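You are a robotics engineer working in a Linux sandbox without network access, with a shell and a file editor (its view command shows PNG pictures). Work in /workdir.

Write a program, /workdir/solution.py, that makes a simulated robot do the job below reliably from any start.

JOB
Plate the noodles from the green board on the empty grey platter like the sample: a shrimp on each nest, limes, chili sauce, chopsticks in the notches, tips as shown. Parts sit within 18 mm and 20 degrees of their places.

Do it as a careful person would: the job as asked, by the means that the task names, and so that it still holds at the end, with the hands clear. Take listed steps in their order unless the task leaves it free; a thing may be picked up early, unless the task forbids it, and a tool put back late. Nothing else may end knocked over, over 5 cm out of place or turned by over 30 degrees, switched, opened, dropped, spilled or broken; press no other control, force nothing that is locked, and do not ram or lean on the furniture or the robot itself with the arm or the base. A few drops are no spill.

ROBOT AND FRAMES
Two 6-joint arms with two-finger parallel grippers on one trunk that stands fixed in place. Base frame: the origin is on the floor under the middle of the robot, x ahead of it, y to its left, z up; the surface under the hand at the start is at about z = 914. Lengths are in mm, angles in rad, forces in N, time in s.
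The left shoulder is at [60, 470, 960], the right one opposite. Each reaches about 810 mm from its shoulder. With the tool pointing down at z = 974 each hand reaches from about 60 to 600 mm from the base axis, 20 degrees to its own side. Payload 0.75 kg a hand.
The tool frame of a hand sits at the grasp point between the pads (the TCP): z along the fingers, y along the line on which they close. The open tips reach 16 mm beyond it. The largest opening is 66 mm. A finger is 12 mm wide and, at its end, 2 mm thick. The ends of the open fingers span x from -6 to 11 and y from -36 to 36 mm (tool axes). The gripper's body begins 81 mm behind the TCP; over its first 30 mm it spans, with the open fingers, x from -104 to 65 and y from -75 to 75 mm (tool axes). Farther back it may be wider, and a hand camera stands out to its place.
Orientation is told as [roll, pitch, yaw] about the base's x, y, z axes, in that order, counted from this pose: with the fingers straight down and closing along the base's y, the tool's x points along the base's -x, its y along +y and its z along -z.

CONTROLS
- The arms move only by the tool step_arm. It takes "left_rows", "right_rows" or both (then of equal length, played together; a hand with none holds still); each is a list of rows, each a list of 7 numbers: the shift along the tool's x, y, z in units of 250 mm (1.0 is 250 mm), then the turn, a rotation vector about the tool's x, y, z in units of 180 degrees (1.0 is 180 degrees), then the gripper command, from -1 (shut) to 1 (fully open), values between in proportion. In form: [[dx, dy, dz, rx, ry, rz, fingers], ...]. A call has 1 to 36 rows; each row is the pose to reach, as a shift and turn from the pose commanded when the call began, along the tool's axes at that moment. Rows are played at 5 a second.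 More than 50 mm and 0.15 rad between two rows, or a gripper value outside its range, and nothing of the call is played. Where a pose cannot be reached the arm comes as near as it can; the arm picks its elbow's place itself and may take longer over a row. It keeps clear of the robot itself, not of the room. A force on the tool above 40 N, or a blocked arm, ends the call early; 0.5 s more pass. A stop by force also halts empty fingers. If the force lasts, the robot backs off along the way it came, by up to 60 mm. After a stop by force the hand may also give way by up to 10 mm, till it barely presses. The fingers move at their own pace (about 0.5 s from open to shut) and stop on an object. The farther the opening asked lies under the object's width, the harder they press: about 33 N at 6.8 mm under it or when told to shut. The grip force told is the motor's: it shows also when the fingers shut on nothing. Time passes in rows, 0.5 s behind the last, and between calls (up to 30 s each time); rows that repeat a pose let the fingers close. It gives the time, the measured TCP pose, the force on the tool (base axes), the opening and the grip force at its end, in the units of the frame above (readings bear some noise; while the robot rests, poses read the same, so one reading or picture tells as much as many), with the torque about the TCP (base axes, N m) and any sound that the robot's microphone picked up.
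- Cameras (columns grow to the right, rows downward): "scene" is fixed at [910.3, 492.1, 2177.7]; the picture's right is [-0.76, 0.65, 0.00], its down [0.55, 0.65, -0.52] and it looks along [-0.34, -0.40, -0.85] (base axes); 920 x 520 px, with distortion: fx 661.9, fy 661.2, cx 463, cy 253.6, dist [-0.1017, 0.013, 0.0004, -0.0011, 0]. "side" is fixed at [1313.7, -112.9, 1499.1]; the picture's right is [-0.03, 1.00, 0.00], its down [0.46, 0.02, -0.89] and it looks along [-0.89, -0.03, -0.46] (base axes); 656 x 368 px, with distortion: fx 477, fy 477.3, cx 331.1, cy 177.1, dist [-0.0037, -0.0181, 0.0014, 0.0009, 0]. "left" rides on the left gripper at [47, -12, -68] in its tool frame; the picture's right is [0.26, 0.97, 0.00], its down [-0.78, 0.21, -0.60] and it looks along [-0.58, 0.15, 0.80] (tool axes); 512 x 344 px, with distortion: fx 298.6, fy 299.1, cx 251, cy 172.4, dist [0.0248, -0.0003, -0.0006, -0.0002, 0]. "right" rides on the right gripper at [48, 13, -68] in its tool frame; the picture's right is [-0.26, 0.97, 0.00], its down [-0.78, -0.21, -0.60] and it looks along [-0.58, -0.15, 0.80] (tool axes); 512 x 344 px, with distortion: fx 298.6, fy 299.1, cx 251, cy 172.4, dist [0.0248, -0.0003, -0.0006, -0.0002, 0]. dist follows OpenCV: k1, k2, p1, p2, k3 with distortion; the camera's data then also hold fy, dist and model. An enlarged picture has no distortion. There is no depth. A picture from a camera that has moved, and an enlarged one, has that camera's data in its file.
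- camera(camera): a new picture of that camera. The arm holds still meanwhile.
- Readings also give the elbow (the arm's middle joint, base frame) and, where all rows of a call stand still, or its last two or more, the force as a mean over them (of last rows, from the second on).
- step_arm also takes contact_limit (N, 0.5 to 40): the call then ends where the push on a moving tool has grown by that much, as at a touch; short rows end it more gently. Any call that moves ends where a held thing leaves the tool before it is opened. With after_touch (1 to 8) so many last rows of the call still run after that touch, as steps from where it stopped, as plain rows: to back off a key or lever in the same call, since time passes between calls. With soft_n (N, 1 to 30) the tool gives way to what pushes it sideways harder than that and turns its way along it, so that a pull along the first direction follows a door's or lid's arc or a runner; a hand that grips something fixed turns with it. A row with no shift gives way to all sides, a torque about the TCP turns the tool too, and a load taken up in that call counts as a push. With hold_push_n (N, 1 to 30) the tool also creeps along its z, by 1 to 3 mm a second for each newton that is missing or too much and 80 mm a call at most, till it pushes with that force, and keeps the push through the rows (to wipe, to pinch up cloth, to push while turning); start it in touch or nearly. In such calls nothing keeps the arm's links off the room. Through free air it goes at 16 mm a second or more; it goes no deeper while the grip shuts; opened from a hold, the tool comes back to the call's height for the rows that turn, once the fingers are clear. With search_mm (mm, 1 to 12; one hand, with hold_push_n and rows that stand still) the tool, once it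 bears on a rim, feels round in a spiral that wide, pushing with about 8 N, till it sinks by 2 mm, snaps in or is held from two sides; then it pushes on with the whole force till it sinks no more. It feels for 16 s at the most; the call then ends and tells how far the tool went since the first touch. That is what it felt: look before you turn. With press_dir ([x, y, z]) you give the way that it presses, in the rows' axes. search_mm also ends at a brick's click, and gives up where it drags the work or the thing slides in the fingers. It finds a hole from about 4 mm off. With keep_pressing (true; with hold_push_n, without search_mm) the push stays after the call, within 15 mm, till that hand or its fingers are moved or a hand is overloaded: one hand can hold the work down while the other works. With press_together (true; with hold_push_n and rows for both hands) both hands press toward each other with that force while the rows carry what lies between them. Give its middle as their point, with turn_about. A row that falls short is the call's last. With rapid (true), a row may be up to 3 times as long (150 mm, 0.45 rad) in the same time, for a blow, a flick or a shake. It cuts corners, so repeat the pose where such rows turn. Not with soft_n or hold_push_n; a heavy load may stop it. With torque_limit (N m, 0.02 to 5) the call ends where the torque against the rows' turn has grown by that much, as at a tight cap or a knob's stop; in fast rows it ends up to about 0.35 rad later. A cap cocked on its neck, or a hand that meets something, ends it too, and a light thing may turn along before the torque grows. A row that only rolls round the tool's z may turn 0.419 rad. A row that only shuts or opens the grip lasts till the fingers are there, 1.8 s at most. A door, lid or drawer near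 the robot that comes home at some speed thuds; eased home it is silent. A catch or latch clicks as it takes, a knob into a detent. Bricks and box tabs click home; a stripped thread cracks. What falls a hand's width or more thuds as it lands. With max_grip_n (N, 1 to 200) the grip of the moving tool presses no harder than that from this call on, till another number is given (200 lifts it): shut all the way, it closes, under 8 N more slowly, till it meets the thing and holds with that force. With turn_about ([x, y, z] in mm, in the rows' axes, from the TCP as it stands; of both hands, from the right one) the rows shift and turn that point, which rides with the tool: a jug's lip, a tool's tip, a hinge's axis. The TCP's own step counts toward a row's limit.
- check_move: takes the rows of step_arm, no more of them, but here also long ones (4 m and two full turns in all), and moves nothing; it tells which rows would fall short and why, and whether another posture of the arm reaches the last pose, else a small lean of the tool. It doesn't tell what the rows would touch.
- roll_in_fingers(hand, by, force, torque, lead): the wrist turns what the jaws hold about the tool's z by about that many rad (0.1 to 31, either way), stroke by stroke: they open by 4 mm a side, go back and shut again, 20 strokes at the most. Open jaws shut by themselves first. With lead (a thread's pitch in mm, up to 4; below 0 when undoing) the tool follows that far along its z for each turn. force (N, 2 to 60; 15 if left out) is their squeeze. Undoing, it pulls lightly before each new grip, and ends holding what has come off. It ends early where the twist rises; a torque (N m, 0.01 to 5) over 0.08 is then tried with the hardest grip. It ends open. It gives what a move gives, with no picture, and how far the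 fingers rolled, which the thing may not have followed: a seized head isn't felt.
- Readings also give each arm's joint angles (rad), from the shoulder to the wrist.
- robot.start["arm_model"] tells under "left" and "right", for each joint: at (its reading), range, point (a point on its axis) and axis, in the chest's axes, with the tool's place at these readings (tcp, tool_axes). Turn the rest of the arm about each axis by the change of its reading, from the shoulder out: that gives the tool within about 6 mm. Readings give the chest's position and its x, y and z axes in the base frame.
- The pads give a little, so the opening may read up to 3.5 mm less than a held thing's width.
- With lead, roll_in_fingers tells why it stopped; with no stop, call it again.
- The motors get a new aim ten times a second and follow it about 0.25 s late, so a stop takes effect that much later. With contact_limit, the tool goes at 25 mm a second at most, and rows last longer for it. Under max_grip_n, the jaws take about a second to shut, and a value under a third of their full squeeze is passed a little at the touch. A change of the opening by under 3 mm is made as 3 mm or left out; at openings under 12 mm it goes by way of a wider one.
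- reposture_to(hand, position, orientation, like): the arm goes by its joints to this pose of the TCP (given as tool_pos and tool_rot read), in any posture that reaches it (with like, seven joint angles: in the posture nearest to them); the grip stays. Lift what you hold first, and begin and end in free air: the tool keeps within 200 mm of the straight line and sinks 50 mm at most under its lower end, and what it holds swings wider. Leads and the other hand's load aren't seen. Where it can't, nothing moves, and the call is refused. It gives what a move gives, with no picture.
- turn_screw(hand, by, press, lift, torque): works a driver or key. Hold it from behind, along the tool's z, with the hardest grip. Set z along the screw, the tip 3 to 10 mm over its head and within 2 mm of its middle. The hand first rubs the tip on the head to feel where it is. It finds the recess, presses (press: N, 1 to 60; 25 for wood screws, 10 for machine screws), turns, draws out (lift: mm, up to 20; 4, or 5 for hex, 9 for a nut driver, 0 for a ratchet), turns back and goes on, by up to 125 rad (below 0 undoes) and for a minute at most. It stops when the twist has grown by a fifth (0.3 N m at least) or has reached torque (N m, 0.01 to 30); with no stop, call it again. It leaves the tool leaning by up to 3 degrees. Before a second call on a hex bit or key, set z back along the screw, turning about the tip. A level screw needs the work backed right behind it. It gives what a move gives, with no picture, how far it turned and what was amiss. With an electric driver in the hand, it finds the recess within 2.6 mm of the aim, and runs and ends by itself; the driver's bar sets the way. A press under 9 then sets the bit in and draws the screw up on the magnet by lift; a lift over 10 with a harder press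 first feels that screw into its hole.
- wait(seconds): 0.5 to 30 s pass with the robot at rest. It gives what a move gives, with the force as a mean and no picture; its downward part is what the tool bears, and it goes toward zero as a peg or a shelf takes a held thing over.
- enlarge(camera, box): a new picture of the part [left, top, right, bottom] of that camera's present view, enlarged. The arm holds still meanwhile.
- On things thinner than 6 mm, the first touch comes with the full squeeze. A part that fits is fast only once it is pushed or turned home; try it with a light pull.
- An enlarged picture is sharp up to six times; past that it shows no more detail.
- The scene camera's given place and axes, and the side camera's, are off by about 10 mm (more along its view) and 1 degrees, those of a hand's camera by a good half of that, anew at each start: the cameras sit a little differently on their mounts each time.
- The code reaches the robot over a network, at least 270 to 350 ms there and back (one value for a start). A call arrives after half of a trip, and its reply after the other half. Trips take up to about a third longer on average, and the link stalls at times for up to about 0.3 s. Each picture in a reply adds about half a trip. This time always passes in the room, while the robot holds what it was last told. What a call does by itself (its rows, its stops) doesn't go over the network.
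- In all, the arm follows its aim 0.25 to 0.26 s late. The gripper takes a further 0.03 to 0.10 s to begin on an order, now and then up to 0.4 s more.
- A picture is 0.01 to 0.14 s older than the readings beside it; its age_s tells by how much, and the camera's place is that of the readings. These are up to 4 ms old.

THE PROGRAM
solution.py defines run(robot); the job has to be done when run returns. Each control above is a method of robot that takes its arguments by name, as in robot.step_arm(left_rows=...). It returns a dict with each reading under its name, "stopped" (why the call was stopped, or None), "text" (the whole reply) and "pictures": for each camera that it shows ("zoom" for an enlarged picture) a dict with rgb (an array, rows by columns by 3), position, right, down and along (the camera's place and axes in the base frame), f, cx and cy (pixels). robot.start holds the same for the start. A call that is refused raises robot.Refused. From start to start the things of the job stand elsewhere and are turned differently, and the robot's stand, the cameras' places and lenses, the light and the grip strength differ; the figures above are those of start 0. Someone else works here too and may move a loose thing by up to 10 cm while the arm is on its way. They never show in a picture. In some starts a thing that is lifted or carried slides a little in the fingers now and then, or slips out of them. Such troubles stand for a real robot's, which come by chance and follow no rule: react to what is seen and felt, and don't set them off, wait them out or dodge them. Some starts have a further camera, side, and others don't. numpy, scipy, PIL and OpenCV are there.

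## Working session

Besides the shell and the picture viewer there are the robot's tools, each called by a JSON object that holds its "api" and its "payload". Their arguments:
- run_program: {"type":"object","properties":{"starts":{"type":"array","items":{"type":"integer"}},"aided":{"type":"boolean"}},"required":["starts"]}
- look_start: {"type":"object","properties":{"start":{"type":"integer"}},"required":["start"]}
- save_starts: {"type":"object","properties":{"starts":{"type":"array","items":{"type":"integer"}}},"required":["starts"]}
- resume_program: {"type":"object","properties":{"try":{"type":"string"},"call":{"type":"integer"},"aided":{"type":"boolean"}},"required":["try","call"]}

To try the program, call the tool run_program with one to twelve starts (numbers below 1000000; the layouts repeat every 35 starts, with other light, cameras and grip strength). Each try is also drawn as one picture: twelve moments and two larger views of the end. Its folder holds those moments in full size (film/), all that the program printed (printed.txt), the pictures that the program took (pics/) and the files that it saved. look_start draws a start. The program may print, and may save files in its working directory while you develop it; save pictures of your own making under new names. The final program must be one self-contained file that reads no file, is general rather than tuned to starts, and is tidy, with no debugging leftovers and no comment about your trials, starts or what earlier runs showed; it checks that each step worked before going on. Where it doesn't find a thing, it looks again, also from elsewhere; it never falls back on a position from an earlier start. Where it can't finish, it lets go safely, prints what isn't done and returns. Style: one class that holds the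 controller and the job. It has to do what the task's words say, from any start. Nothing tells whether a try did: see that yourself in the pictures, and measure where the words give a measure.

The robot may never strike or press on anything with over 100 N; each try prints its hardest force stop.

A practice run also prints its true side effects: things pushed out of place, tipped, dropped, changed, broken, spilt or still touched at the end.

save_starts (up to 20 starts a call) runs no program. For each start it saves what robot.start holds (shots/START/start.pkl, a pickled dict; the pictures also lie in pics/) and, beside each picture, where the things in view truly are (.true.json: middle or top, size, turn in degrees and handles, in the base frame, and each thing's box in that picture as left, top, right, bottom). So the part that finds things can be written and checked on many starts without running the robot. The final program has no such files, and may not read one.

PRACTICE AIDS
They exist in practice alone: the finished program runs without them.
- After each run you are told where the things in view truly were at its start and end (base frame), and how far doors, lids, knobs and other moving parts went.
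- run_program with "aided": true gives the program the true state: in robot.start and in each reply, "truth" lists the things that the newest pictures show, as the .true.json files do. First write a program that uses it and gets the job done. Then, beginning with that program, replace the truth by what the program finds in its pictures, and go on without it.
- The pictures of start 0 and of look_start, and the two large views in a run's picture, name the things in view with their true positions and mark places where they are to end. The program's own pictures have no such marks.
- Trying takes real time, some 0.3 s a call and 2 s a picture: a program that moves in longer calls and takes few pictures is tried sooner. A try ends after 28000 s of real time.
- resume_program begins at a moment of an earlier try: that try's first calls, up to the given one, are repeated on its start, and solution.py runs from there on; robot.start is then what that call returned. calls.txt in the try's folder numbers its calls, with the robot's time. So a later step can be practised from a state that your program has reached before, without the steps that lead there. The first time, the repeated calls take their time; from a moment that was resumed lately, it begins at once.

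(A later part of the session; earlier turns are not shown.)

```bash
cd /workdir; cat src/a_base.py src/a_grip.py
```

```text
"""Plate noodle nests, shrimps, limes, chili sauce and chopsticks like the sample.

The outlines of the platter, the board and the fingers calibrate the cameras and the arms. Then the
program repeats one round until every place is filled: survey the counter, plan a grip for the next
part, check the part with the hand's camera, carry it over (by way of a free spot where one grip or
one arm does not do) and look at the result. Lengths are in mm and angles in rad.
"""
from itertools import islice, product
from types import SimpleNamespace as Record

import cv2
import numpy as np
from scipy.linalg import null_space
from scipy.spatial import ConvexHull
from scipy.spatial.transform import Rotation

# ------------------------------------------------------------------------------------------ geometry
# Poses are 4 x 4 matrices. These helpers also take stacks of them.

X, Y, Z = np.eye(3)
DOWN = np.diag([-1.0, 1.0, -1.0])


def turn(vector):
    vector = np.asarray(vector, float)
    return Rotation.from_rotvec(vector.reshape(-1, 3)).as_matrix().reshape(*vector.shape, 3)


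def about(axis, angle):
    return turn(np.multiply.outer(angle, axis))


def pose(rotation=np.eye(3), position=np.zeros(3)):
    result = np.zeros(np.broadcast_shapes(np.shape(rotation)[:-2], np.shape(position)[:-1]) + (4, 4))
    result[..., :3, :3], result[..., :3, 3], result[..., 3, 3] = rotation, position, 1
    return result


def inverse(frame):
    back = frame[..., :3, :3].swapaxes(-1, -2)
    return pose(back, -(back @ frame[..., :3, 3:])[..., 0])


def transform(frame, points):
    return points @ frame[..., :3, :3].swapaxes(-1, -2) + frame[..., None, :3, 3]


def twist(step):
    """The pose that six numbers give: a shift and a rotation vector."""
    return pose(turn(step[..., 3:]), step[..., :3])


def difference(start, end):
    """The twist that leads from one pose to another, in the axes of the first."""
    change = inverse(start) @ end
    vectors = Rotation.from_matrix(change[..., :3, :3].reshape(-1, 3, 3)).as_rotvec()
    return np.concatenate([change[..., :3, 3], vectors.reshape(*change.shape[:-2], 3)], -1)


def shifted(frame, shift):
    return pose(frame[..., :3, :3], frame[..., :3, 3] + shift)


def heading(frame):
    return np.arctan2(frame[..., 1, 0] - frame[..., 0, 1], frame[..., 0, 0] + frame[..., 1, 1])


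def lean(frame):
    return np.arccos(np.clip(frame[..., 2, 2], -1, 1))


def wrapped(angle):
    return (angle + np.pi) % (2 * np.pi) - np.pi


def grid(*axes):
    return np.stack(np.meshgrid(*axes, indexing='ij'), -1).reshape(-1, len(axes)).astype(float)


def unit(vectors):
    return vectors / np.linalg.norm(vectors, axis=-1, keepdims=True)


def lookup(image, pixels, mode=cv2.INTER_LINEAR):
    """The image's values at an array of (column, row) pairs."""
    flat = np.atleast_2d(pixels.reshape(-1, *pixels.shape[-2:])).astype(np.float32)
    values = cv2.remap(image, flat, None, mode, borderMode=cv2.BORDER_REPLICATE)
    return values.reshape(pixels.shape[:-1] + image.shape[2:])


# ------------------------------------------------------------------------------------------ the arms

SIDE = {'left': -1, 'right': 1}
UPPER_ARM, FOREARM, HAND = np.array([60.0, 0.0, 300.0]), 300.0, 199.7
JOINT_RANGE = np.array([[-2.0, -1.7, 0.46, -2.0, 0.2, -2.9], [2.0, 1.15, 3.0, 2.0, 2.1, 2.9]])  # for grips
JOINT_STOPS = np.array([[-3.0, -1.78, 0.3, -3.0, 0.1, -3.02], [3.0, 1.2, 3.08, 3.0, 2.17, 3.02]])  # for the way there
STRETCH = 601.0  # farthest that the wrist is taken from the shoulder
JOINT_SCATTER = np.radians([0.08, 0.13, 0.22, 0.09, 0.2, 0.14])  # of the places at which the joints come to rest
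MIDDLE = pose(position=np.array([400, 0, 950]))  # errors of the commanded pose are twists about this point
AIM_SPREAD, AIM_DRIFT = (np.diag(np.repeat(deviations, 3) ** 2) for deviations in ((7, 0.02), (0.4, 1e-4)))


def shoulder(hand):
    return np.array([60.0, -470.0 * SIDE[hand], 960.0])


def tool_of(hand, joints):
    """Forward kinematics. All joints turn about +z or +y here, on both arms."""
    frame = pose(position=shoulder(hand))
    links = (0 * Z, 0 * Z, UPPER_ARM, FOREARM * Z, 0 * Z, 0 * Z)
    for k, (axis, link) in enumerate(zip((Z, Y, Y, Z, Y, Z), links)):
        frame = frame @ pose(about(axis, joints[..., k]), link)
    return frame @ pose(position=HAND * Z)


def wrist_of(hand, tool):
    return tool[..., :3, 3] - HAND * tool[..., :3, 2] - shoulder(hand)


def joints_of(hand, tool):
    """Inverse kinematics, elbow up."""
    wrist, upper = wrist_of(hand, tool), np.linalg.norm(UPPER_ARM)
    span = np.clip(np.linalg.norm(wrist, axis=-1), 20, upper + FOREARM - 0.01)
    bearing = np.arctan2(wrist[..., 1], wrist[..., 0])
    rise = np.arctan2(wrist[..., 2], np.hypot(wrist[..., 0], wrist[..., 1]))
    rise = rise + np.arccos((upper ** 2 + span ** 2 - FOREARM ** 2) / (2 * upper * span))
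    bend = np.arccos((span ** 2 - upper ** 2 - FOREARM ** 2) / (2 * upper * FOREARM))
    lift, pitch = np.arctan2(UPPER_ARM[2], UPPER_ARM[0]) - rise, np.pi / 2 - rise + bend
    rest = about(Y, -pitch) @ about(Z, -bearing) @ tool[..., :3, :3]
    return np.stack([bearing, lift, pitch - lift, np.arctan2(rest[..., 1, 2], rest[..., 0, 2]), lean(rest),
                     np.arctan2(rest[..., 2, 1], -rest[..., 2, 0])], -1)


def slack(hand, joints):
    """How far each joint sags under the arm's weight, and how far friction holds it off that place."""
    out = np.hypot(*wrist_of(hand, tool_of(hand, joints))[:2]) / 1000 - 0.5
    return (np.radians([0, 1.25 + 2.52 * out, 0.48, 0, 0.06, 0]),
            np.radians([0.14, max(0.83 + 1.81 * out, 0.2), 0.35, 0.11, 0.15, 0.15]))


def in_rows(hand, start, end):
    """The way between two sets of joint angles, in steps that are short enough for a row."""
    for count in range(1, 200):
        joints = np.linspace(start, end, count + 1)
        steps = difference(tool_of(hand, joints[:-1]), tool_of(hand, joints[1:]))
        if (np.linalg.norm(steps.reshape(-1, 2, 3), axis=2) < (47, 0.14)).all():
            break
    return joints[1:]


# ------------------------------------------------------------------------------------------ shapes


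def solid(pieces, spacing, part=lambda points, normals: np.zeros(len(points), int)):
    """A shape made of convex pieces, with evenly spread points on its surface, each in a part of it."""
    hulls, rng, samples = [ConvexHull(piece) for piece in pieces], np.random.default_rng(0), []
    for hull in hulls:
        corners = hull.points[hull.simplices]
        areas = np.linalg.norm(np.cross(corners[:, 1] - corners[:, 0], corners[:, 2] - corners[:, 0]), axis=1)
        faces = rng.choice(len(areas), int(20 * hull.area / spacing ** 2) + 1, p=areas / areas.sum())
        points = np.einsum('nk,nkd->nd', rng.dirichlet(np.ones(3), len(faces)), corners[faces])
        depth = np.min([(points @ other.equations[:, :3].T + other.equations[:, 3]).max(1) for other in hulls], 0)
        samples.append(np.c_[points, hull.equations[faces, :3]][depth > -0.1])
    samples = np.vstack(samples)
    cells = np.c_[np.round(samples[:, :3] / spacing), np.round(samples[:, 3:] * 0.75)]
    _, cell, counts = np.unique(cells, axis=0, return_inverse=True, return_counts=True)
    means = np.stack([np.bincount(cell.ravel(), column) for column in samples.T], 1) / counts[:, None]
    points, normals = means[counts > 2, :3], unit(means[counts > 2, 3:])
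    corners = np.vstack([hull.points[hull.vertices] for hull in hulls])
    corners = corners[np.unique(np.round(corners / spacing * 1.5), axis=0, return_index=True)[1]]
    return Record(pieces=pieces, planes=[hull.equations for hull in hulls], points=points, normals=normals,
                  areas=counts[counts > 2] * spacing ** 2 / 20, parts=part(points, normals),
                  skin=np.vstack([points, corners]))


def lathe(radii, heights):
    angles = np.linspace(0, 2 * np.pi, 28, endpoint=False)
    return np.vstack([np.c_[r * np.cos(angles), r * np.sin(angles), 0 * angles + z] for r, z in zip(radii, heights)])


def ball(x, y, z, radius):
    return lathe(radius * np.sin(np.linspace(0.2, 2.94, 8)), radius * np.cos(np.linspace(0.2, 2.94, 8)))[::2] + (x, y, z)


def lime_shape():
    """A 60 degree wedge that lies on a cut face, with its edge along x and its skin toward +y."""
    along, across = grid(np.linspace(0, np.pi, 17), np.linspace(0, np.pi / 3, 6)).T
    points = np.c_[27 * np.cos(along), 24.4 * np.sin(along) * np.cos(across), 24.4 * np.sin(along) * np.sin(across)]
    return solid([points - (0, 12.3, 10.4)], 3.5, lambda points, normals: (normals[:, 1] > 0.05).astype(int))


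def shrimp_shape():
    """A curl that is open toward -y, with its head at +x."""
    joints = [ball(*row) for row in ((15.5, 2.3, 1, 8), (9.6, 8.8, 1, 8.8), (1.3, 12, 1, 8.7), (-8.7, 9.8, 0.8, 7.7),
                                     (-14.2, 3.3, 0.5, 7.2), (-16, -4, 0.5, 5.5), (-14.2, -12.4, 0.5, 3.8))]
    tail = np.vstack([ball(-12.7, -14, 0.7, 4.7), ball(-11.4, -19.6, 0.7, 3.3), ball(-6.4, -12.2, 1, 2.4)])
    return solid([np.vstack(pair) for pair in zip(joints, joints[1:])] + [tail], 3.5,
                 lambda points, normals: (points[:, 1] < -11).astype(int))


def stick_shape():
    """A square chopstick along y, with its bare tip at +y. It lies as level as an even bar."""
    lengths = np.linspace(-110, 110, 23)
    halves = np.interp(lengths, (-110, 60, 110), (3.7, 2.85, 2.15))
    shape = solid([np.vstack([grid((-h, h), (y,), (-h, h)) for y, h in zip(lengths, halves)])], 4,
                  lambda points, normals: (points[:, 1] > 60).astype(int))
    shape.skin = grid((-3.7, 3.7), np.linspace(-110, 110, 56), (-4, 4))
    return shape


def board_shape():
    rounding = ball(0, 0, 0, 3.5)
    return solid([np.vstack([rounding + corner for corner in grid((-167, 167), (-121.7, 121.7), (3.5, 6.5))])], 40)


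COUNTER = 914.0
FINGER = np.vstack([grid((-2.1, 7.8), (0, 1.8), (16,)), grid((-25, 24), (6.3,), (-48,)), grid((-13, 20.6), (29.8,), (-48,))])
FINGERS = {side: solid([FINGER * (1, side, 1)], 5) for side in (1, -1)}
TRAYS = {'platter': solid([grid((-160.2, 160.2), (-85, 85), (16.8, 17))], 40), 'board': board_shape()}
TRAY_SIZE = {'platter': (320, 170), 'board': (340, 250)}
PLATTER_FLOOR, PLATTER_RIM, NOTCH_FLOOR, NOTCHES = 6.0, 18.0, 13.0, (108.0, 134.0)
BOARD_TOP, REST_TOP = 10.0, 24.0
STICK_SEATS = COUNTER + 4 + np.array([NOTCH_FLOOR, REST_TOP])

# Each kind of part: its number, its shape about its middle, half its height, whether it is round, and for
# each part of its surface how well each colour speaks for it.
KINDS = {
    'nest': Record(count=3, half=15, round=True, looks=[{'nest': 1, 'shrimp': 0.35, 'flesh': 0.3}],
                   shape=solid([lathe((24.3, 27.9, 28.7, 28.3, 26, 23.9), (-15, -11, -4, 4, 11, 15))], 5)),
    'shrimp': Record(count=3, half=7, round=False, shape=shrimp_shape(),
                     looks=[{'shrimp': 1, 'red': 0.5, 'nest': 0.15}, {'red': 2, 'shrimp': 0.2}]),
    'lime': Record(count=2, half=10.4, round=False, shape=lime_shape(),
                   looks=[{'flesh': 1, 'skin': 0.5}, {'skin': 1, 'flesh': 0.55}]),
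    'dish': Record(count=1, half=11, round=True, looks=[{'blue': 1, 'red': 0.3}, {'red': 1, 'blue': 0.8}],
                   shape=solid([lathe((20.6, 24.8, 25.6, 26.5), (-11, -8, -1, 11))], 5,
                               lambda points, normals: (normals[:, 2] > 0.9).astype(int))),
    'stick': Record(count=2, half=4, round=False, shape=stick_shape(),
                    looks=[{'red': 1, 'shrimp': 0.2}, {'shrimp': 0.9, 'nest': 0.7, 'counter': 0.4}]),
}
LIME_MIDDLE = pose(position=np.array([0, 12.3, 10.4]))
LIME_FLIP = inverse(LIME_MIDDLE) @ pose(about(about(X, np.pi / 6) @ Y, np.pi)) @ LIME_MIDDLE  # onto its other cut face
for _name, _kind in KINDS.items():
    _spin = 0.001 if _kind.round else 1
    _kind.play = np.array([5, 5, 0, 0.05, 0, 0.04] if _name == 'stick' else [5, 5, 0, 0.25, 0.25, 0.3 * _spin])
    _kind.doubt = np.array([2, 3, 2, 0.025, 0.005, 0.025] if _name == 'stick' else [2, 2, 2, 0.09, 0.09, 0.09 * _spin])

# ------------------------------------------------------------------------------------------ pictures

# A pixel's features are log(R/G), log(G/B) and log(G), all relative to the counter's, and the log of its
# texture. Each colour is a sum of Gaussians: weight, means, deviations, correlation of the first two.
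COLOURS = (
    ('counter', 2.28, (0.00, 0.00, 0.00, -4.46), (0.013, 0.026, 0.10, 0.32), 0.56),
    ('counter', 0.69, (-0.01, -0.05, -0.01, -3.91), (0.035, 0.076, 0.21, 0.72), 0.91),
    ('counter', 0.80, (0.07, 0.05, -0.35, -4.10), (0.060, 0.080, 0.35, 0.50), 0.60),
    ('board', 1.97, (-0.40, -0.16, -0.54, -3.86), (0.031, 0.031, 0.16, 0.47), 0.00),
    ('board', 0.30, (-0.38, -0.14, -0.90, -3.50), (0.070, 0.060, 0.30, 0.70), 0.00),
    ('platter', 1.43, (-0.19, -0.38, -0.20, -4.31), (0.011, 0.021, 0.14, 0.35), 0.31),
    ('platter', 0.57, (-0.18, -0.36, -0.49, -3.33), (0.020, 0.044, 0.27, 0.70), 0.71),
    ('robot', 0.99, (-0.08, -0.21, -1.52, -3.36), (0.047, 0.082, 0.27, 0.62), 0.75),
    ('nest', 0.72, (0.02, 0.31, -0.07, -2.59), (0.038, 0.136, 0.19, 0.52), 0.70),
    ('nest', 0.27, (0.00, 0.33, -0.35, -1.75), (0.100, 0.200, 0.31, 0.47), 0.50),
    ('shrimp', 0.53, (0.07, 0.12, 0.05, -2.14), (0.053, 0.073, 0.17, 0.52), 0.70),
    ('shrimp', 0.46, (0.18, 0.20, -0.46, -1.45), (0.120, 0.137, 0.32, 0.42), 0.71),
    ('skin', 0.50, (-0.57, 0.72, -0.36, -2.38), (0.071, 0.190, 0.23, 0.66), -0.37),
    ('flesh', 0.50, (-0.27, 0.29, -0.03, -2.69), (0.064, 0.179, 0.22, 0.94), -0.07),
    ('blue', 0.22, (-0.31, -0.48, -0.50, -1.17), (0.096, 0.090, 0.27, 0.47), 0.39),
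    ('blue', 0.28, (-0.57, -0.48, -0.73, -2.49), (0.156, 0.062, 0.21, 0.80), 0.49),
    ('red', 0.71, (0.50, -0.11, -0.68, -1.46), (0.185, 0.166, 0.29, 0.76), 0.41),
    ('red', 0.29, (0.81, -0.15, -1.41, -0.88), (0.163, 0.089, 0.36, 0.59), 0.34),
    ('red', 0.12, (0.18, -0.32, -0.15, -3.20), (0.130, 0.045, 0.35, 1.00), 0.40),
)
SURFACES = {'counter': (0, 0, 0), 'board': (-0.40, -0.16, -0.52), 'platter': (-0.19, -0.38, -0.22)}
NEUTRAL = 0.4  # evidence that speaks neither for a part nor against it


def rays_of(view, pixels):
    return np.concatenate([(pixels - view.centre) / view.f, np.ones_like(pixels[..., :1])], -1)


def project(view, points):
    """Pixels of points that are given in the camera's frame."""
    return points[..., :2] / np.maximum(points[..., 2:], 1e-3) * view.f + view.centre


def white_balance(features, white):
    """The counter's colour: the offset that best explains these pixels as counter, board or platter."""
    offsets = features[:, None, :3] - np.array(list(SURFACES.values()))
    for width in (0.12, 0.08, 0.05, 0.04, 0.03, 0.03):
        weights = np.exp(-0.5 * (((offsets - white) / (width, width, 0.3)) ** 2).sum(-1))
        white = (np.einsum('nk,nkc->c', weights, offsets) + 5 * white) / (weights.sum() + 5)
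    return white


def develop(picture, white):
    """A picture without distortion, with its features and the chance of each colour at each pixel."""
< truncated lines 296-352 >
...(1))[:, None])
    points, normals = np.vstack(points), unit(np.vstack(normals) @ placed[:2, :3].T)
    seen = transform(placed, points)
    if len(shape.pieces) > 1:
        hidden = hidden | silhouette(view, shape, placed)
    covered = lookup(hidden.view(np.uint8), project(view, seen) + 2 * normals, cv2.INTER_NEAREST)
    keep = (seen[:, 2] > 10) & (covered == 0)
    return points[keep], normals[keep]


def find_edges(view, evidence, pixels, normals, reach, band):
    """Along each normal, the offset to the colour step where the evidence ends, and how clear that is (0 to 1)."""
    offsets = np.arange(-reach - band - 2, reach + band + 3)
    lines, at = pixels[:, None] + offsets[:, None] * normals[:, None], np.arange(band + 2, len(offsets) - band - 2)
    colour, sums = lookup(view.colour, lines), np.cumsum(lookup(evidence, lines), 1)
    step = np.linalg.norm(colour[:, at + 1] + colour[:, at + 2] - colour[:, at - 1] - colour[:, at - 2], axis=2) / 2
    ending = (sums[:, at - 2] - sums[:, at - 2 - band] - sums[:, at + 1 + band] + sums[:, at + 1]) / band
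    peak = np.pad((step[:, 1:-1] >= step[:, :-2]) & (step[:, 1:-1] > step[:, 2:]), ((0, 0), (1, 1)))
    peak &= lookup(view.hidden.view(np.uint8), lines[:, at], cv2.INTER_NEAREST) == 0
    clear = peak * np.minimum(step / 0.15, 1) * np.clip(1.5 * ending, 0.1, 1)
    best = ((clear + 0.2 * peak * step) * np.exp(-(offsets[at] / reach) ** 2)).argmax(1).clip(1, len(at) - 2)
    before, top, after = (step[np.arange(len(best)), best + k] for k in (-1, 0, 1))
    fine = np.clip(0.5 * (before - after) / np.minimum(before - 2 * top + after, -1e-6), -1, 1)
    return offsets[at][best] + fine, clear[np.arange(len(best)), best]


def fit_outlines(sights, mean, spread, reaches):
    """Update a Gaussian estimate so that shapes lie on their outlines in pictures. Gives its new mean and covariance.

    A sight has a view, a shape, its evidence picture, a mask of what hides it, a spacing, and place: the shape's
    pose in the camera's frame for a state. It gets share: how much of its outline was found (nan if none is in view).
    """
    state, prior = mean.copy(), np.linalg.inv(spread)
    slopes = [difference(sight.place(mean), sight.place(mean + 1e-5 * np.eye(len(mean)))) / 1e-5 for sight in sights]
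    for reach in reaches:
        information, pull = prior.copy(), prior @ (mean - state)
        for sight, slope in zip(sights, slopes):
            view, placed, sight.share = sight.view, sight.place(state), np.nan
            points, normals = outline(view, sight.shape, placed, sight.hidden, sight.spacing)
            if len(points) < 8:
                continue
            seen = transform(placed, points)
            scale = view.f / seen[:, 2]
            pixel_reach = int(np.clip(reach * np.median(scale), 3, 90))
            offsets, clear = find_edges(view, sight.evidence, project(view, seen), normals, pixel_reach,
                                        int(np.clip(2 * np.median(scale), 2, 6)))
            push = np.c_[normals, -(normals * seen[:, :2]).sum(1) / seen[:, 2]] @ placed[:3, :3] * scale[:, None]
            jacobian = np.c_[push, np.cross(points, push)] @ slope.T
            noise = max(pixel_reach / 3, 0.9)
            weights = clear / (1 + (offsets / noise) ** 2)
            sight.share = np.mean(weights > 0.25)
            sight.debug = points, normals, offsets / scale, clear
            weights = weights / noise ** 2 / max(3, len(points) / 25)
            information += jacobian.T @ (weights[:, None] * jacobian)
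            pull += jacobian.T @ (weights * offsets)
        state += np.linalg.solve(information, pull)
    return state, np.linalg.inv(information)


def evidence_for(view, kind, hidden):
    """One picture for each part of the kind's surface."""
    layers = np.dstack([sum(gain * view.chance[name] for name, gain in look.items()) for look in KINDS[kind].looks])
    layers[hidden] = NEUTRAL
    return layers


def agreement(view, kind, evidence, placed):
    """For poses in the camera's frame: the area (square pixels) that speaks for the part, and its whole area."""
    shape = KINDS[kind].shape
    seen = transform(placed.astype(np.float32), shape.points.astype(np.float32))
    facing = -np.einsum('...d,...d', seen, shape.normals @ placed[..., :3, :3].swapaxes(-1, -2))
    areas = np.maximum(facing, 0) * shape.areas * view.f ** 2 / np.maximum(seen[..., 2], 50) ** 3
    found = lookup(evidence, project(view, seen))[..., np.arange(len(shape.parts)), shape.parts]
    return (areas * (found - NEUTRAL)).sum(-1), areas.sum(-1)


def climb(judge, starts, spread, rounds, rng):
    """Random search from each start; gives the results, best first. judge gives corrected poses and their values."""
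    best, top = judge(starts)
    for k in range(rounds):
        steps = rng.normal(size=(len(best), 40, 6)) * rng.uniform(0, 1.4, (len(best), 40, 6)) * spread * 0.78 ** k
        tried, values = judge(pose(best[:, None, :3, :3] @ turn(steps[..., 3:]), best[:, None, :3, 3] + steps[..., :3]))
        rows, winners = np.arange(len(best)), values.argmax(1)
        better = values[rows, winners] > top
        best[better], top[better] = tried[rows, winners][better], values[rows, winners][better]
    return best[np.argsort(-top)]


# ------------------------------------------------------------------------------------------ the counter from above

MAP_ORIGIN, MAP_SIZE = np.array([200.0, -480.0]), (600, 1180)  # one pixel is one mm
COUNTER_DEPTH = 425.0  # from the front edge to the stove
SURROUNDINGS = 120.0  # height allowed for the sample, the stove and what else stands round the work


def relief(name):
    """Heights of a tray over the counter, in a picture about its middle with two pixels to the mm."""
    u, v = np.meshgrid(np.arange(-360, 361) / 2, np.arange(-270, 271) / 2)
    length, width = TRAY_SIZE[name]
    if name == 'board':
        rests = (np.abs(np.abs(u + 40) - 65) < 6) & (np.abs(v + 73) < 37)
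        heights = np.where(rests, REST_TOP, BOARD_TOP)
    else:
        notch = np.clip(PLATTER_RIM + 2 * (np.abs(u[..., None] - NOTCHES).min(-1) - 7.5), NOTCH_FLOOR, PLATTER_RIM)
        heights = np.where((np.abs(u) < length / 2 - 6) & (np.abs(v) < width / 2 - 6), PLATTER_FLOOR, notch)
    return np.where((np.abs(u) <= length / 2) & (np.abs(v) <= width / 2), heights, 0).astype(np.float32)


RELIEFS = {name: relief(name) for name in TRAYS}


def height_at(heights, points):
    return lookup(heights, points[..., :2] - MAP_ORIGIN, cv2.INTER_NEAREST)


def lowered(shape, poses, heights):
    """The poses moved up or down until the shape just touches the ground."""
    points = transform(poses, shape.skin)
    return shifted(poses, (height_at(heights, points) - points[..., 2]).max(-1)[..., None] * Z)


def wobble(shape, poses, heights):
    """How far a shape that touches the ground would sink by tipping over a little."""
    points = transform(poses, shape.skin)
    gaps, arms = points[..., 2] - height_at(heights, points), 0.15 * (points - poses[..., None, :3, 3])
    sinks = [(gaps - arms @ way).min(-1) for way in about(Z, np.arange(8) * np.pi / 4) @ X]
    return np.maximum(np.max(sinks, 0), 0)


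def levelled(shape, frame, heights):
    """The pose in which a shape lies level on the ground, at this place and heading."""
    return lowered(shape, pose(about(Z, heading(frame)), frame[:3, 3]), heights)


def with_things(heights, things, margin=0):
    """The height map with these things standing on it, each wider by a margin."""
    pieces = [transform(thing.pose, piece) for thing in things for piece in KINDS[thing.kind].shape.pieces]
    tops = np.zeros_like(heights)
    for points in sorted(pieces, key=lambda points: points[:, 2].max()):
        hull, top = cv2.convexHull(np.round(points[:, :2] - MAP_ORIGIN).astype(np.int32)), float(points[:, 2].max())
        cv2.polylines(cv2.fillConvexPoly(tops, hull, top), [hull], True, top, max(2 * margin, 1))
    return np.maximum(heights, tops)


def grown(heights, margin):
    """The height map with all that stands out made wider by a margin."""
    square = cv2.dilate(heights, np.ones((margin // 2 * 2 + 1,) * 2, np.uint8))
    return cv2.dilate(square, cv2.getStructuringElement(cv2.MORPH_CROSS, (3, 3)), iterations=margin - margin // 2)


def from_above(view, image, height, step):
    """A picture laid on the map at a height (one number, or a map with that step)."""
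    spots = grid(np.arange(0, MAP_SIZE[1], step), np.arange(0, MAP_SIZE[0], step))[:, ::-1] + MAP_ORIGIN
    spots = spots.reshape(-1, len(range(0, MAP_SIZE[0], step)), 2)
    points = np.dstack([spots, np.broadcast_to(height, spots.shape[:2])])
    return lookup(image, project(view, transform(inverse(view.pose), points))), spots


# ------------------------------------------------------------------------------------------ grips and places

OPEN, TIP = 66.0, np.array([2.85, 0.0, 16.0])
FLOOR_GAP = 1.2  # the fingers as modelled touch a surface from this far


def finger_points():
    """Points on the finger on the +y side, with y counted from the face of its tip."""
    sections = []
    for back in (0, 3, 6, 10, 14, 19, 25, 32, 40, 50, 64, 78):
        low, high, inner, outer = (np.interp(back, (0, 64), ends) for ends in ((-2.1, -25), (7.8, 25), (0, 6.3), (1.8, 30)))
        sections.append(grid(np.linspace(low, high, 3), (inner, outer), (16 - back,)))
    return np.vstack(sections)


FINGER_POINTS = finger_points()
BODY_POINTS = np.vstack([grid((-25, 0, 25), np.linspace(-75, 75, 9), (-76, -100)), grid((45, 65), (-27, -9, 9, 27), (-76, -105)),
                         grid(np.linspace(-120, -40, 5), (-22, 0, 22), (-97, -140))])


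def fingers_at(tools, openings, points=FINGER_POINTS):
    """The points of both fingers for stacks of tool poses and openings."""
    aside = tools[..., None, :3, 1] * np.asarray(openings)[..., None, None] / 2
    return np.concatenate([transform(tools, points * (1, side, 1)) + side * aside for side in (1, -1)], -2)


def grip_table(kind, *groups, spares=(12,)):
    """The ways to hold a part, as tool poses in its frame, from groups of sites, tilts and variants.

    A site is the point between the pads, the bearing of the closing line from y, the width there and a cost. The
    tool tilts about the closing line. A variant is how far the tips reach past the site, how high they stay over
    the part's underside at least, how far the closing line sways from level, and a cost. Angles are in degrees.
    The variants of one grip make a family. A spare is how much wider than the part the fingers open.
    """
    families = [(*site, flip, tilt, variants) for sites, tilts, variants in groups
                for site, flip, tilt in product(sites, (0, 180), tilts)]
    rows = np.array([(*family[:-1], *variant, spare, k) for k, family in enumerate(families)
                     for variant, spare in product(family[-1], spares)])
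    bearing, width, site_cost, flip, tilt, depth, least, sway, variant_cost, spare, family = rows[:, 3:].T
    axes = about(Z, np.radians(bearing)) @ about(X, np.radians(sway)) @ about(Y, np.radians(tilt))
    tools = pose(axes @ DOWN @ about(Z, np.radians(flip)), rows[:, :3]) @ pose(position=np.outer(depth, Z) - TIP)
    shape, openings = KINDS[kind].shape, np.minimum(width + spare, OPEN)
    height = fingers_at(tools, openings)[..., 2].min(1) - shape.skin[:, 2].min()
    tools = shifted(tools, np.outer(np.maximum(least - height, 0), Z))
    points = fingers_at(tools, openings, FINGER_POINTS[:42])
    gaps = np.min([(points @ planes[:, :3].T + planes[:, 3]).max(-1) for planes in shape.planes], (0, 2))
    table = dict(tools=tools, widths=width, openings=openings, families=family, heights=np.maximum(height, least),
                 costs=site_cost + variant_cost + (max(spares) - spare) / 2)
    return Record(**{name: column[gaps > 1.5] for name, column in table.items()})


def leeway(kind, yaws=(0,), rolls=(0,), drops=(0,)):
    """How far from its resting pose a part may be let go: turned about its z, rolled about its y, and raised."""
    yaw, roll, drop = grid(yaws, rolls, drops).T
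    skin, turns = KINDS[kind].shape.skin, pose(about(Z, np.radians(yaw)) @ about(Y, np.radians(roll)))
    rise = skin[:, 2].min() - transform(turns, skin)[..., 2].min(-1)
    costs = (0 if KINDS[kind].round else yaw / 9) ** 2 + (roll / (25 if kind == 'stick' else 12)) ** 2 + drop / 5
    return Record(poses=shifted(turns, np.outer(rise + drop, Z)), costs=costs)


TILTS = np.arange(-48, 49, 8)
GRIPS = {
    'nest': grip_table('nest', ([(0, 0, -2, 0, 57, 0)], TILTS, [(7, 3, 0, 0), (3, 3, 0, 0.6)])),
    'dish': grip_table('dish', ([(0, 0, 1, 0, 51.5, 0)], TILTS, [(7, 3, 0, 0), (3, 3, 0, 0.6)])),
    # A slippery wedge holds only at its very bottom. On level ground the tips have to touch the ground: across
    # it, with the finger at its skin a little lower, or from end to end. Where it overhangs they go under it.
    'lime': grip_table(
        'lime',
        *(([(np.interp(tilt, (-10, 0, 8, 16, 24), (8.5, 8, 4, 1, -0.5)), 1, -15, 0, 21.5, max(tilt - 16, 0) / 14)], [tilt],
           [(0, 1.3, -8, 0)]) for tilt in TILTS),
        ([(0, -1, -15, 90, 52, 0.2)], TILTS[TILTS <= 0], [(0, 1.3, 0, 0)]),
        ([(0, -1.5, -15, 90, 52, 1)], [8], [(0, 1.3, 0, 0)]),
        ([(0, -9, -15, 90, 52, 1)], TILTS[TILTS >= 32], [(0, 1.3, 0, 0)]),
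        ([(x, 0, -20, 0, 23, 0.2 + abs(x) / 30) for x in (-11, -6, 0, 6, 11)] + [(0, -3, -20, 90, 52, 0.4)], TILTS,
         [(0, -4, 0, 0), (0, -2.5, 0, 0.6)])),
    'shrimp': grip_table('shrimp', ([(1, 2.8, 1, 88, 44, 0), (1, -0.6, 1, 101, 44, 0.1), (3.5, 6, 1, 73, 41, 0.5),
                                     (-1.7, 3.2, 1, 117, 43, 0.3)], TILTS,
                                    [(7, 2, 0, 0), (7, 3.5, 0, 1), (7, 1.3, -4, 1.5), (7, 1.3, 4, 1.5)])),
    'stick': grip_table('stick', ([(0, y, 0, 90, 7.4, cost) for y, cost in zip((-80, -55, -35, -10, 15, 45), (4, 1.5, 0.5, 0, 0.5, 3))],
                                  TILTS, [(5, -9, 0, 0), (2, -9, 0, 0.2), (2, 1.3, 0, 0.5)]), spares=(12, 7.5)),
}
GRIP_FORCE = {'nest': 4.6, 'shrimp': 5, 'lime': 12, 'dish': 12, 'stick': 25}
AS_IT_LIES = {name: leeway(name, range(-180, 180, 12) if kind.round else (0,)) for name, kind in KINDS.items()}
FOR_A_WHILE = {**AS_IT_LIES, 'lime': leeway('lime', drops=(0, 5.5))}
LEEWAY = {**AS_IT_LIES, 'shrimp': leeway('shrimp', (-10, -5, 0, 5, 10), range(-33, 34, 11)),
          'lime': leeway('lime', (-7, 0, 7), drops=(0, 5.5)), 'stick': leeway('stick', rolls=range(-30, 31, 10))}

# The sample, in the platter's frame (x toward the notches), in the order of the task: kind, x, y and turn in degrees.
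SAMPLE = (*(('nest', x, 35.5, 0) for x in (31, -42.5, -116)), *(('shrimp', x, 36.5, 20) for x in (31, -42.5, -116)),
          ('lime', -40.5, -42, 0), ('lime', -112.5, -42, 0), ('dish', 40, -41, 0), *(('stick', x, -3.5, 0) for x in NOTCHES))
```

```bash
cd /workdir; sed -n 294,356p src/a_base.py
```

```text
def develop(picture, white):
    """A picture without distortion, with its features and the chance of each colour at each pixel."""
    rgb, f, centre = picture['rgb'], picture['f'], np.array([picture['cx'], picture['cy']])
    height, width = rgb.shape[:2]
    lens, ideal = ([[f, 0, centre[0]], [0, fy, centre[1]], [0, 0, 1]] for fy in (picture.get('fy', f), f))
    source = cv2.initUndistortRectifyMap(np.array(lens), np.array(picture.get('dist', [0.0] * 5)), None,
                                         np.array(ideal), (width, height), cv2.CV_32FC2)[0]
    axes = Rotation.from_matrix(np.array([picture[name] for name in ('right', 'down', 'along')]).T).as_matrix()
    view = Record(f=f, centre=centre, told=pose(axes, picture['position']),
                  hidden=((source < 2) | (source > (width - 3, height - 3))).any(-1))
    logs = np.log(cv2.GaussianBlur(lookup(rgb.astype(np.float32), source), (0, 0), 0.9) + 6)
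    colour = np.dstack([logs[..., 0] - logs[..., 1], logs[..., 1] - logs[..., 2], logs[..., 1]])
    rays = rays_of(view, np.indices((width, height)).T.astype(np.float32)) @ axes.T
    depth = (view.told[2, 3] - COUNTER - 10) / np.maximum(-rays[..., 2], 0.1)
    spots = view.told[:2, 3] + rays[::8, ::8, :2] * depth[::8, ::8, None]
    view.white = white_balance(colour[::8, ::8][(np.abs(spots - (450, 150)) < (170, 650)).all(-1)], white)
    colour -= view.white.astype(np.float32)
    slope = sum(gain * cv2.Sobel(colour[..., k], -1, d, 1 - d, scale=1 / 8) ** 2
                for k, gain in ((0, 9), (2, 1)) for d in (0, 1))
    texture = np.log(cv2.medianBlur(np.sqrt(slope), 5) * np.sqrt(f / depth).astype(np.float32) + 0.004)
    channels, view.chance = [*cv2.split(colour), texture], {}
    for name, weight, means, deviations, link in COLOURS:
        a, b, light, rough = ((channel - m) / d for channel, m, d in zip(channels, means, deviations))
        distance = (a - link * b) ** 2 / (1 - link ** 2) + b * b + light * light + rough * rough
        peak = float(weight / np.prod(deviations) / np.sqrt(1 - link ** 2))
        view.chance[name] = view.chance.get(name, 0) + peak * np.exp(-0.5 * np.minimum(distance, 80))
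    total = sum(view.chance.values()) + 0.003
    view.chance = {name: density / total for name, density in view.chance.items()}
    view.colour, view.black = colour * np.array([1, 1, 0.5], np.float32), logs.max(-1) < 3
    return view


def silhouette(view, shape, placed, margin=0):
    """The pixels that a shape covers; placed is its pose in the camera's frame."""
    mask = np.zeros(view.hidden.shape, np.uint8)
    for piece in shape.pieces:
        points = transform(placed, piece)
        if (points[:, 2] > 8).sum() > 2:
            hull = cv2.convexHull(np.round(8 * project(view, points[points[:, 2] > 8])).astype(np.int32))
            cv2.fillConvexPoly(mask, hull, 1, shift=3)
            if margin:
                cv2.polylines(mask, [hull], True, 1, 2 * margin, shift=3)
    return mask > 0


def outline(view, shape, placed, hidden, spacing):
    """Points along the visible outline of a shape, in its own frame, and their outward normals in the picture."""
    eye, points, normals = inverse(placed)[:3, 3], [], []
    for piece, planes in zip(shape.pieces, shape.planes):
        axis, rays = -planes[np.argmax(planes @ np.append(eye, 1)), :3], piece - eye
        flat = rays @ null_space([axis]) / np.maximum(rays @ axis, 1e-3)[:, None]
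        corners = piece[cv2.convexHull(flat.astype(np.float32), returnPoints=False)[:, 0]]
        sides = np.roll(corners, -1, 0) - corners
        across = np.cross(sides, unit(corners + sides / 2 - eye))
        ends = np.append(0, np.cumsum(np.linalg.norm(across, axis=1)))
        side, share = np.divmod(np.interp(np.arange(spacing / 2, ends[-1], spacing), ends, np.arange(len(ends))), 1)
        side = side.astype(int)
        points.append(corners[side] + share[:, None] * sides[side])
        normals.append(across[side] * np.sign((across[side] * (points[-1] - piece.mean(0))).sum(1))[:, None])
    points, normals = np.vstack(points), unit(np.vstack(normals) @ placed[:2, :3].T)
    seen = transform(placed, points)
    if len(shape.pieces) > 1:
        hidden = hidden | silhouette(view, shape, placed)
```

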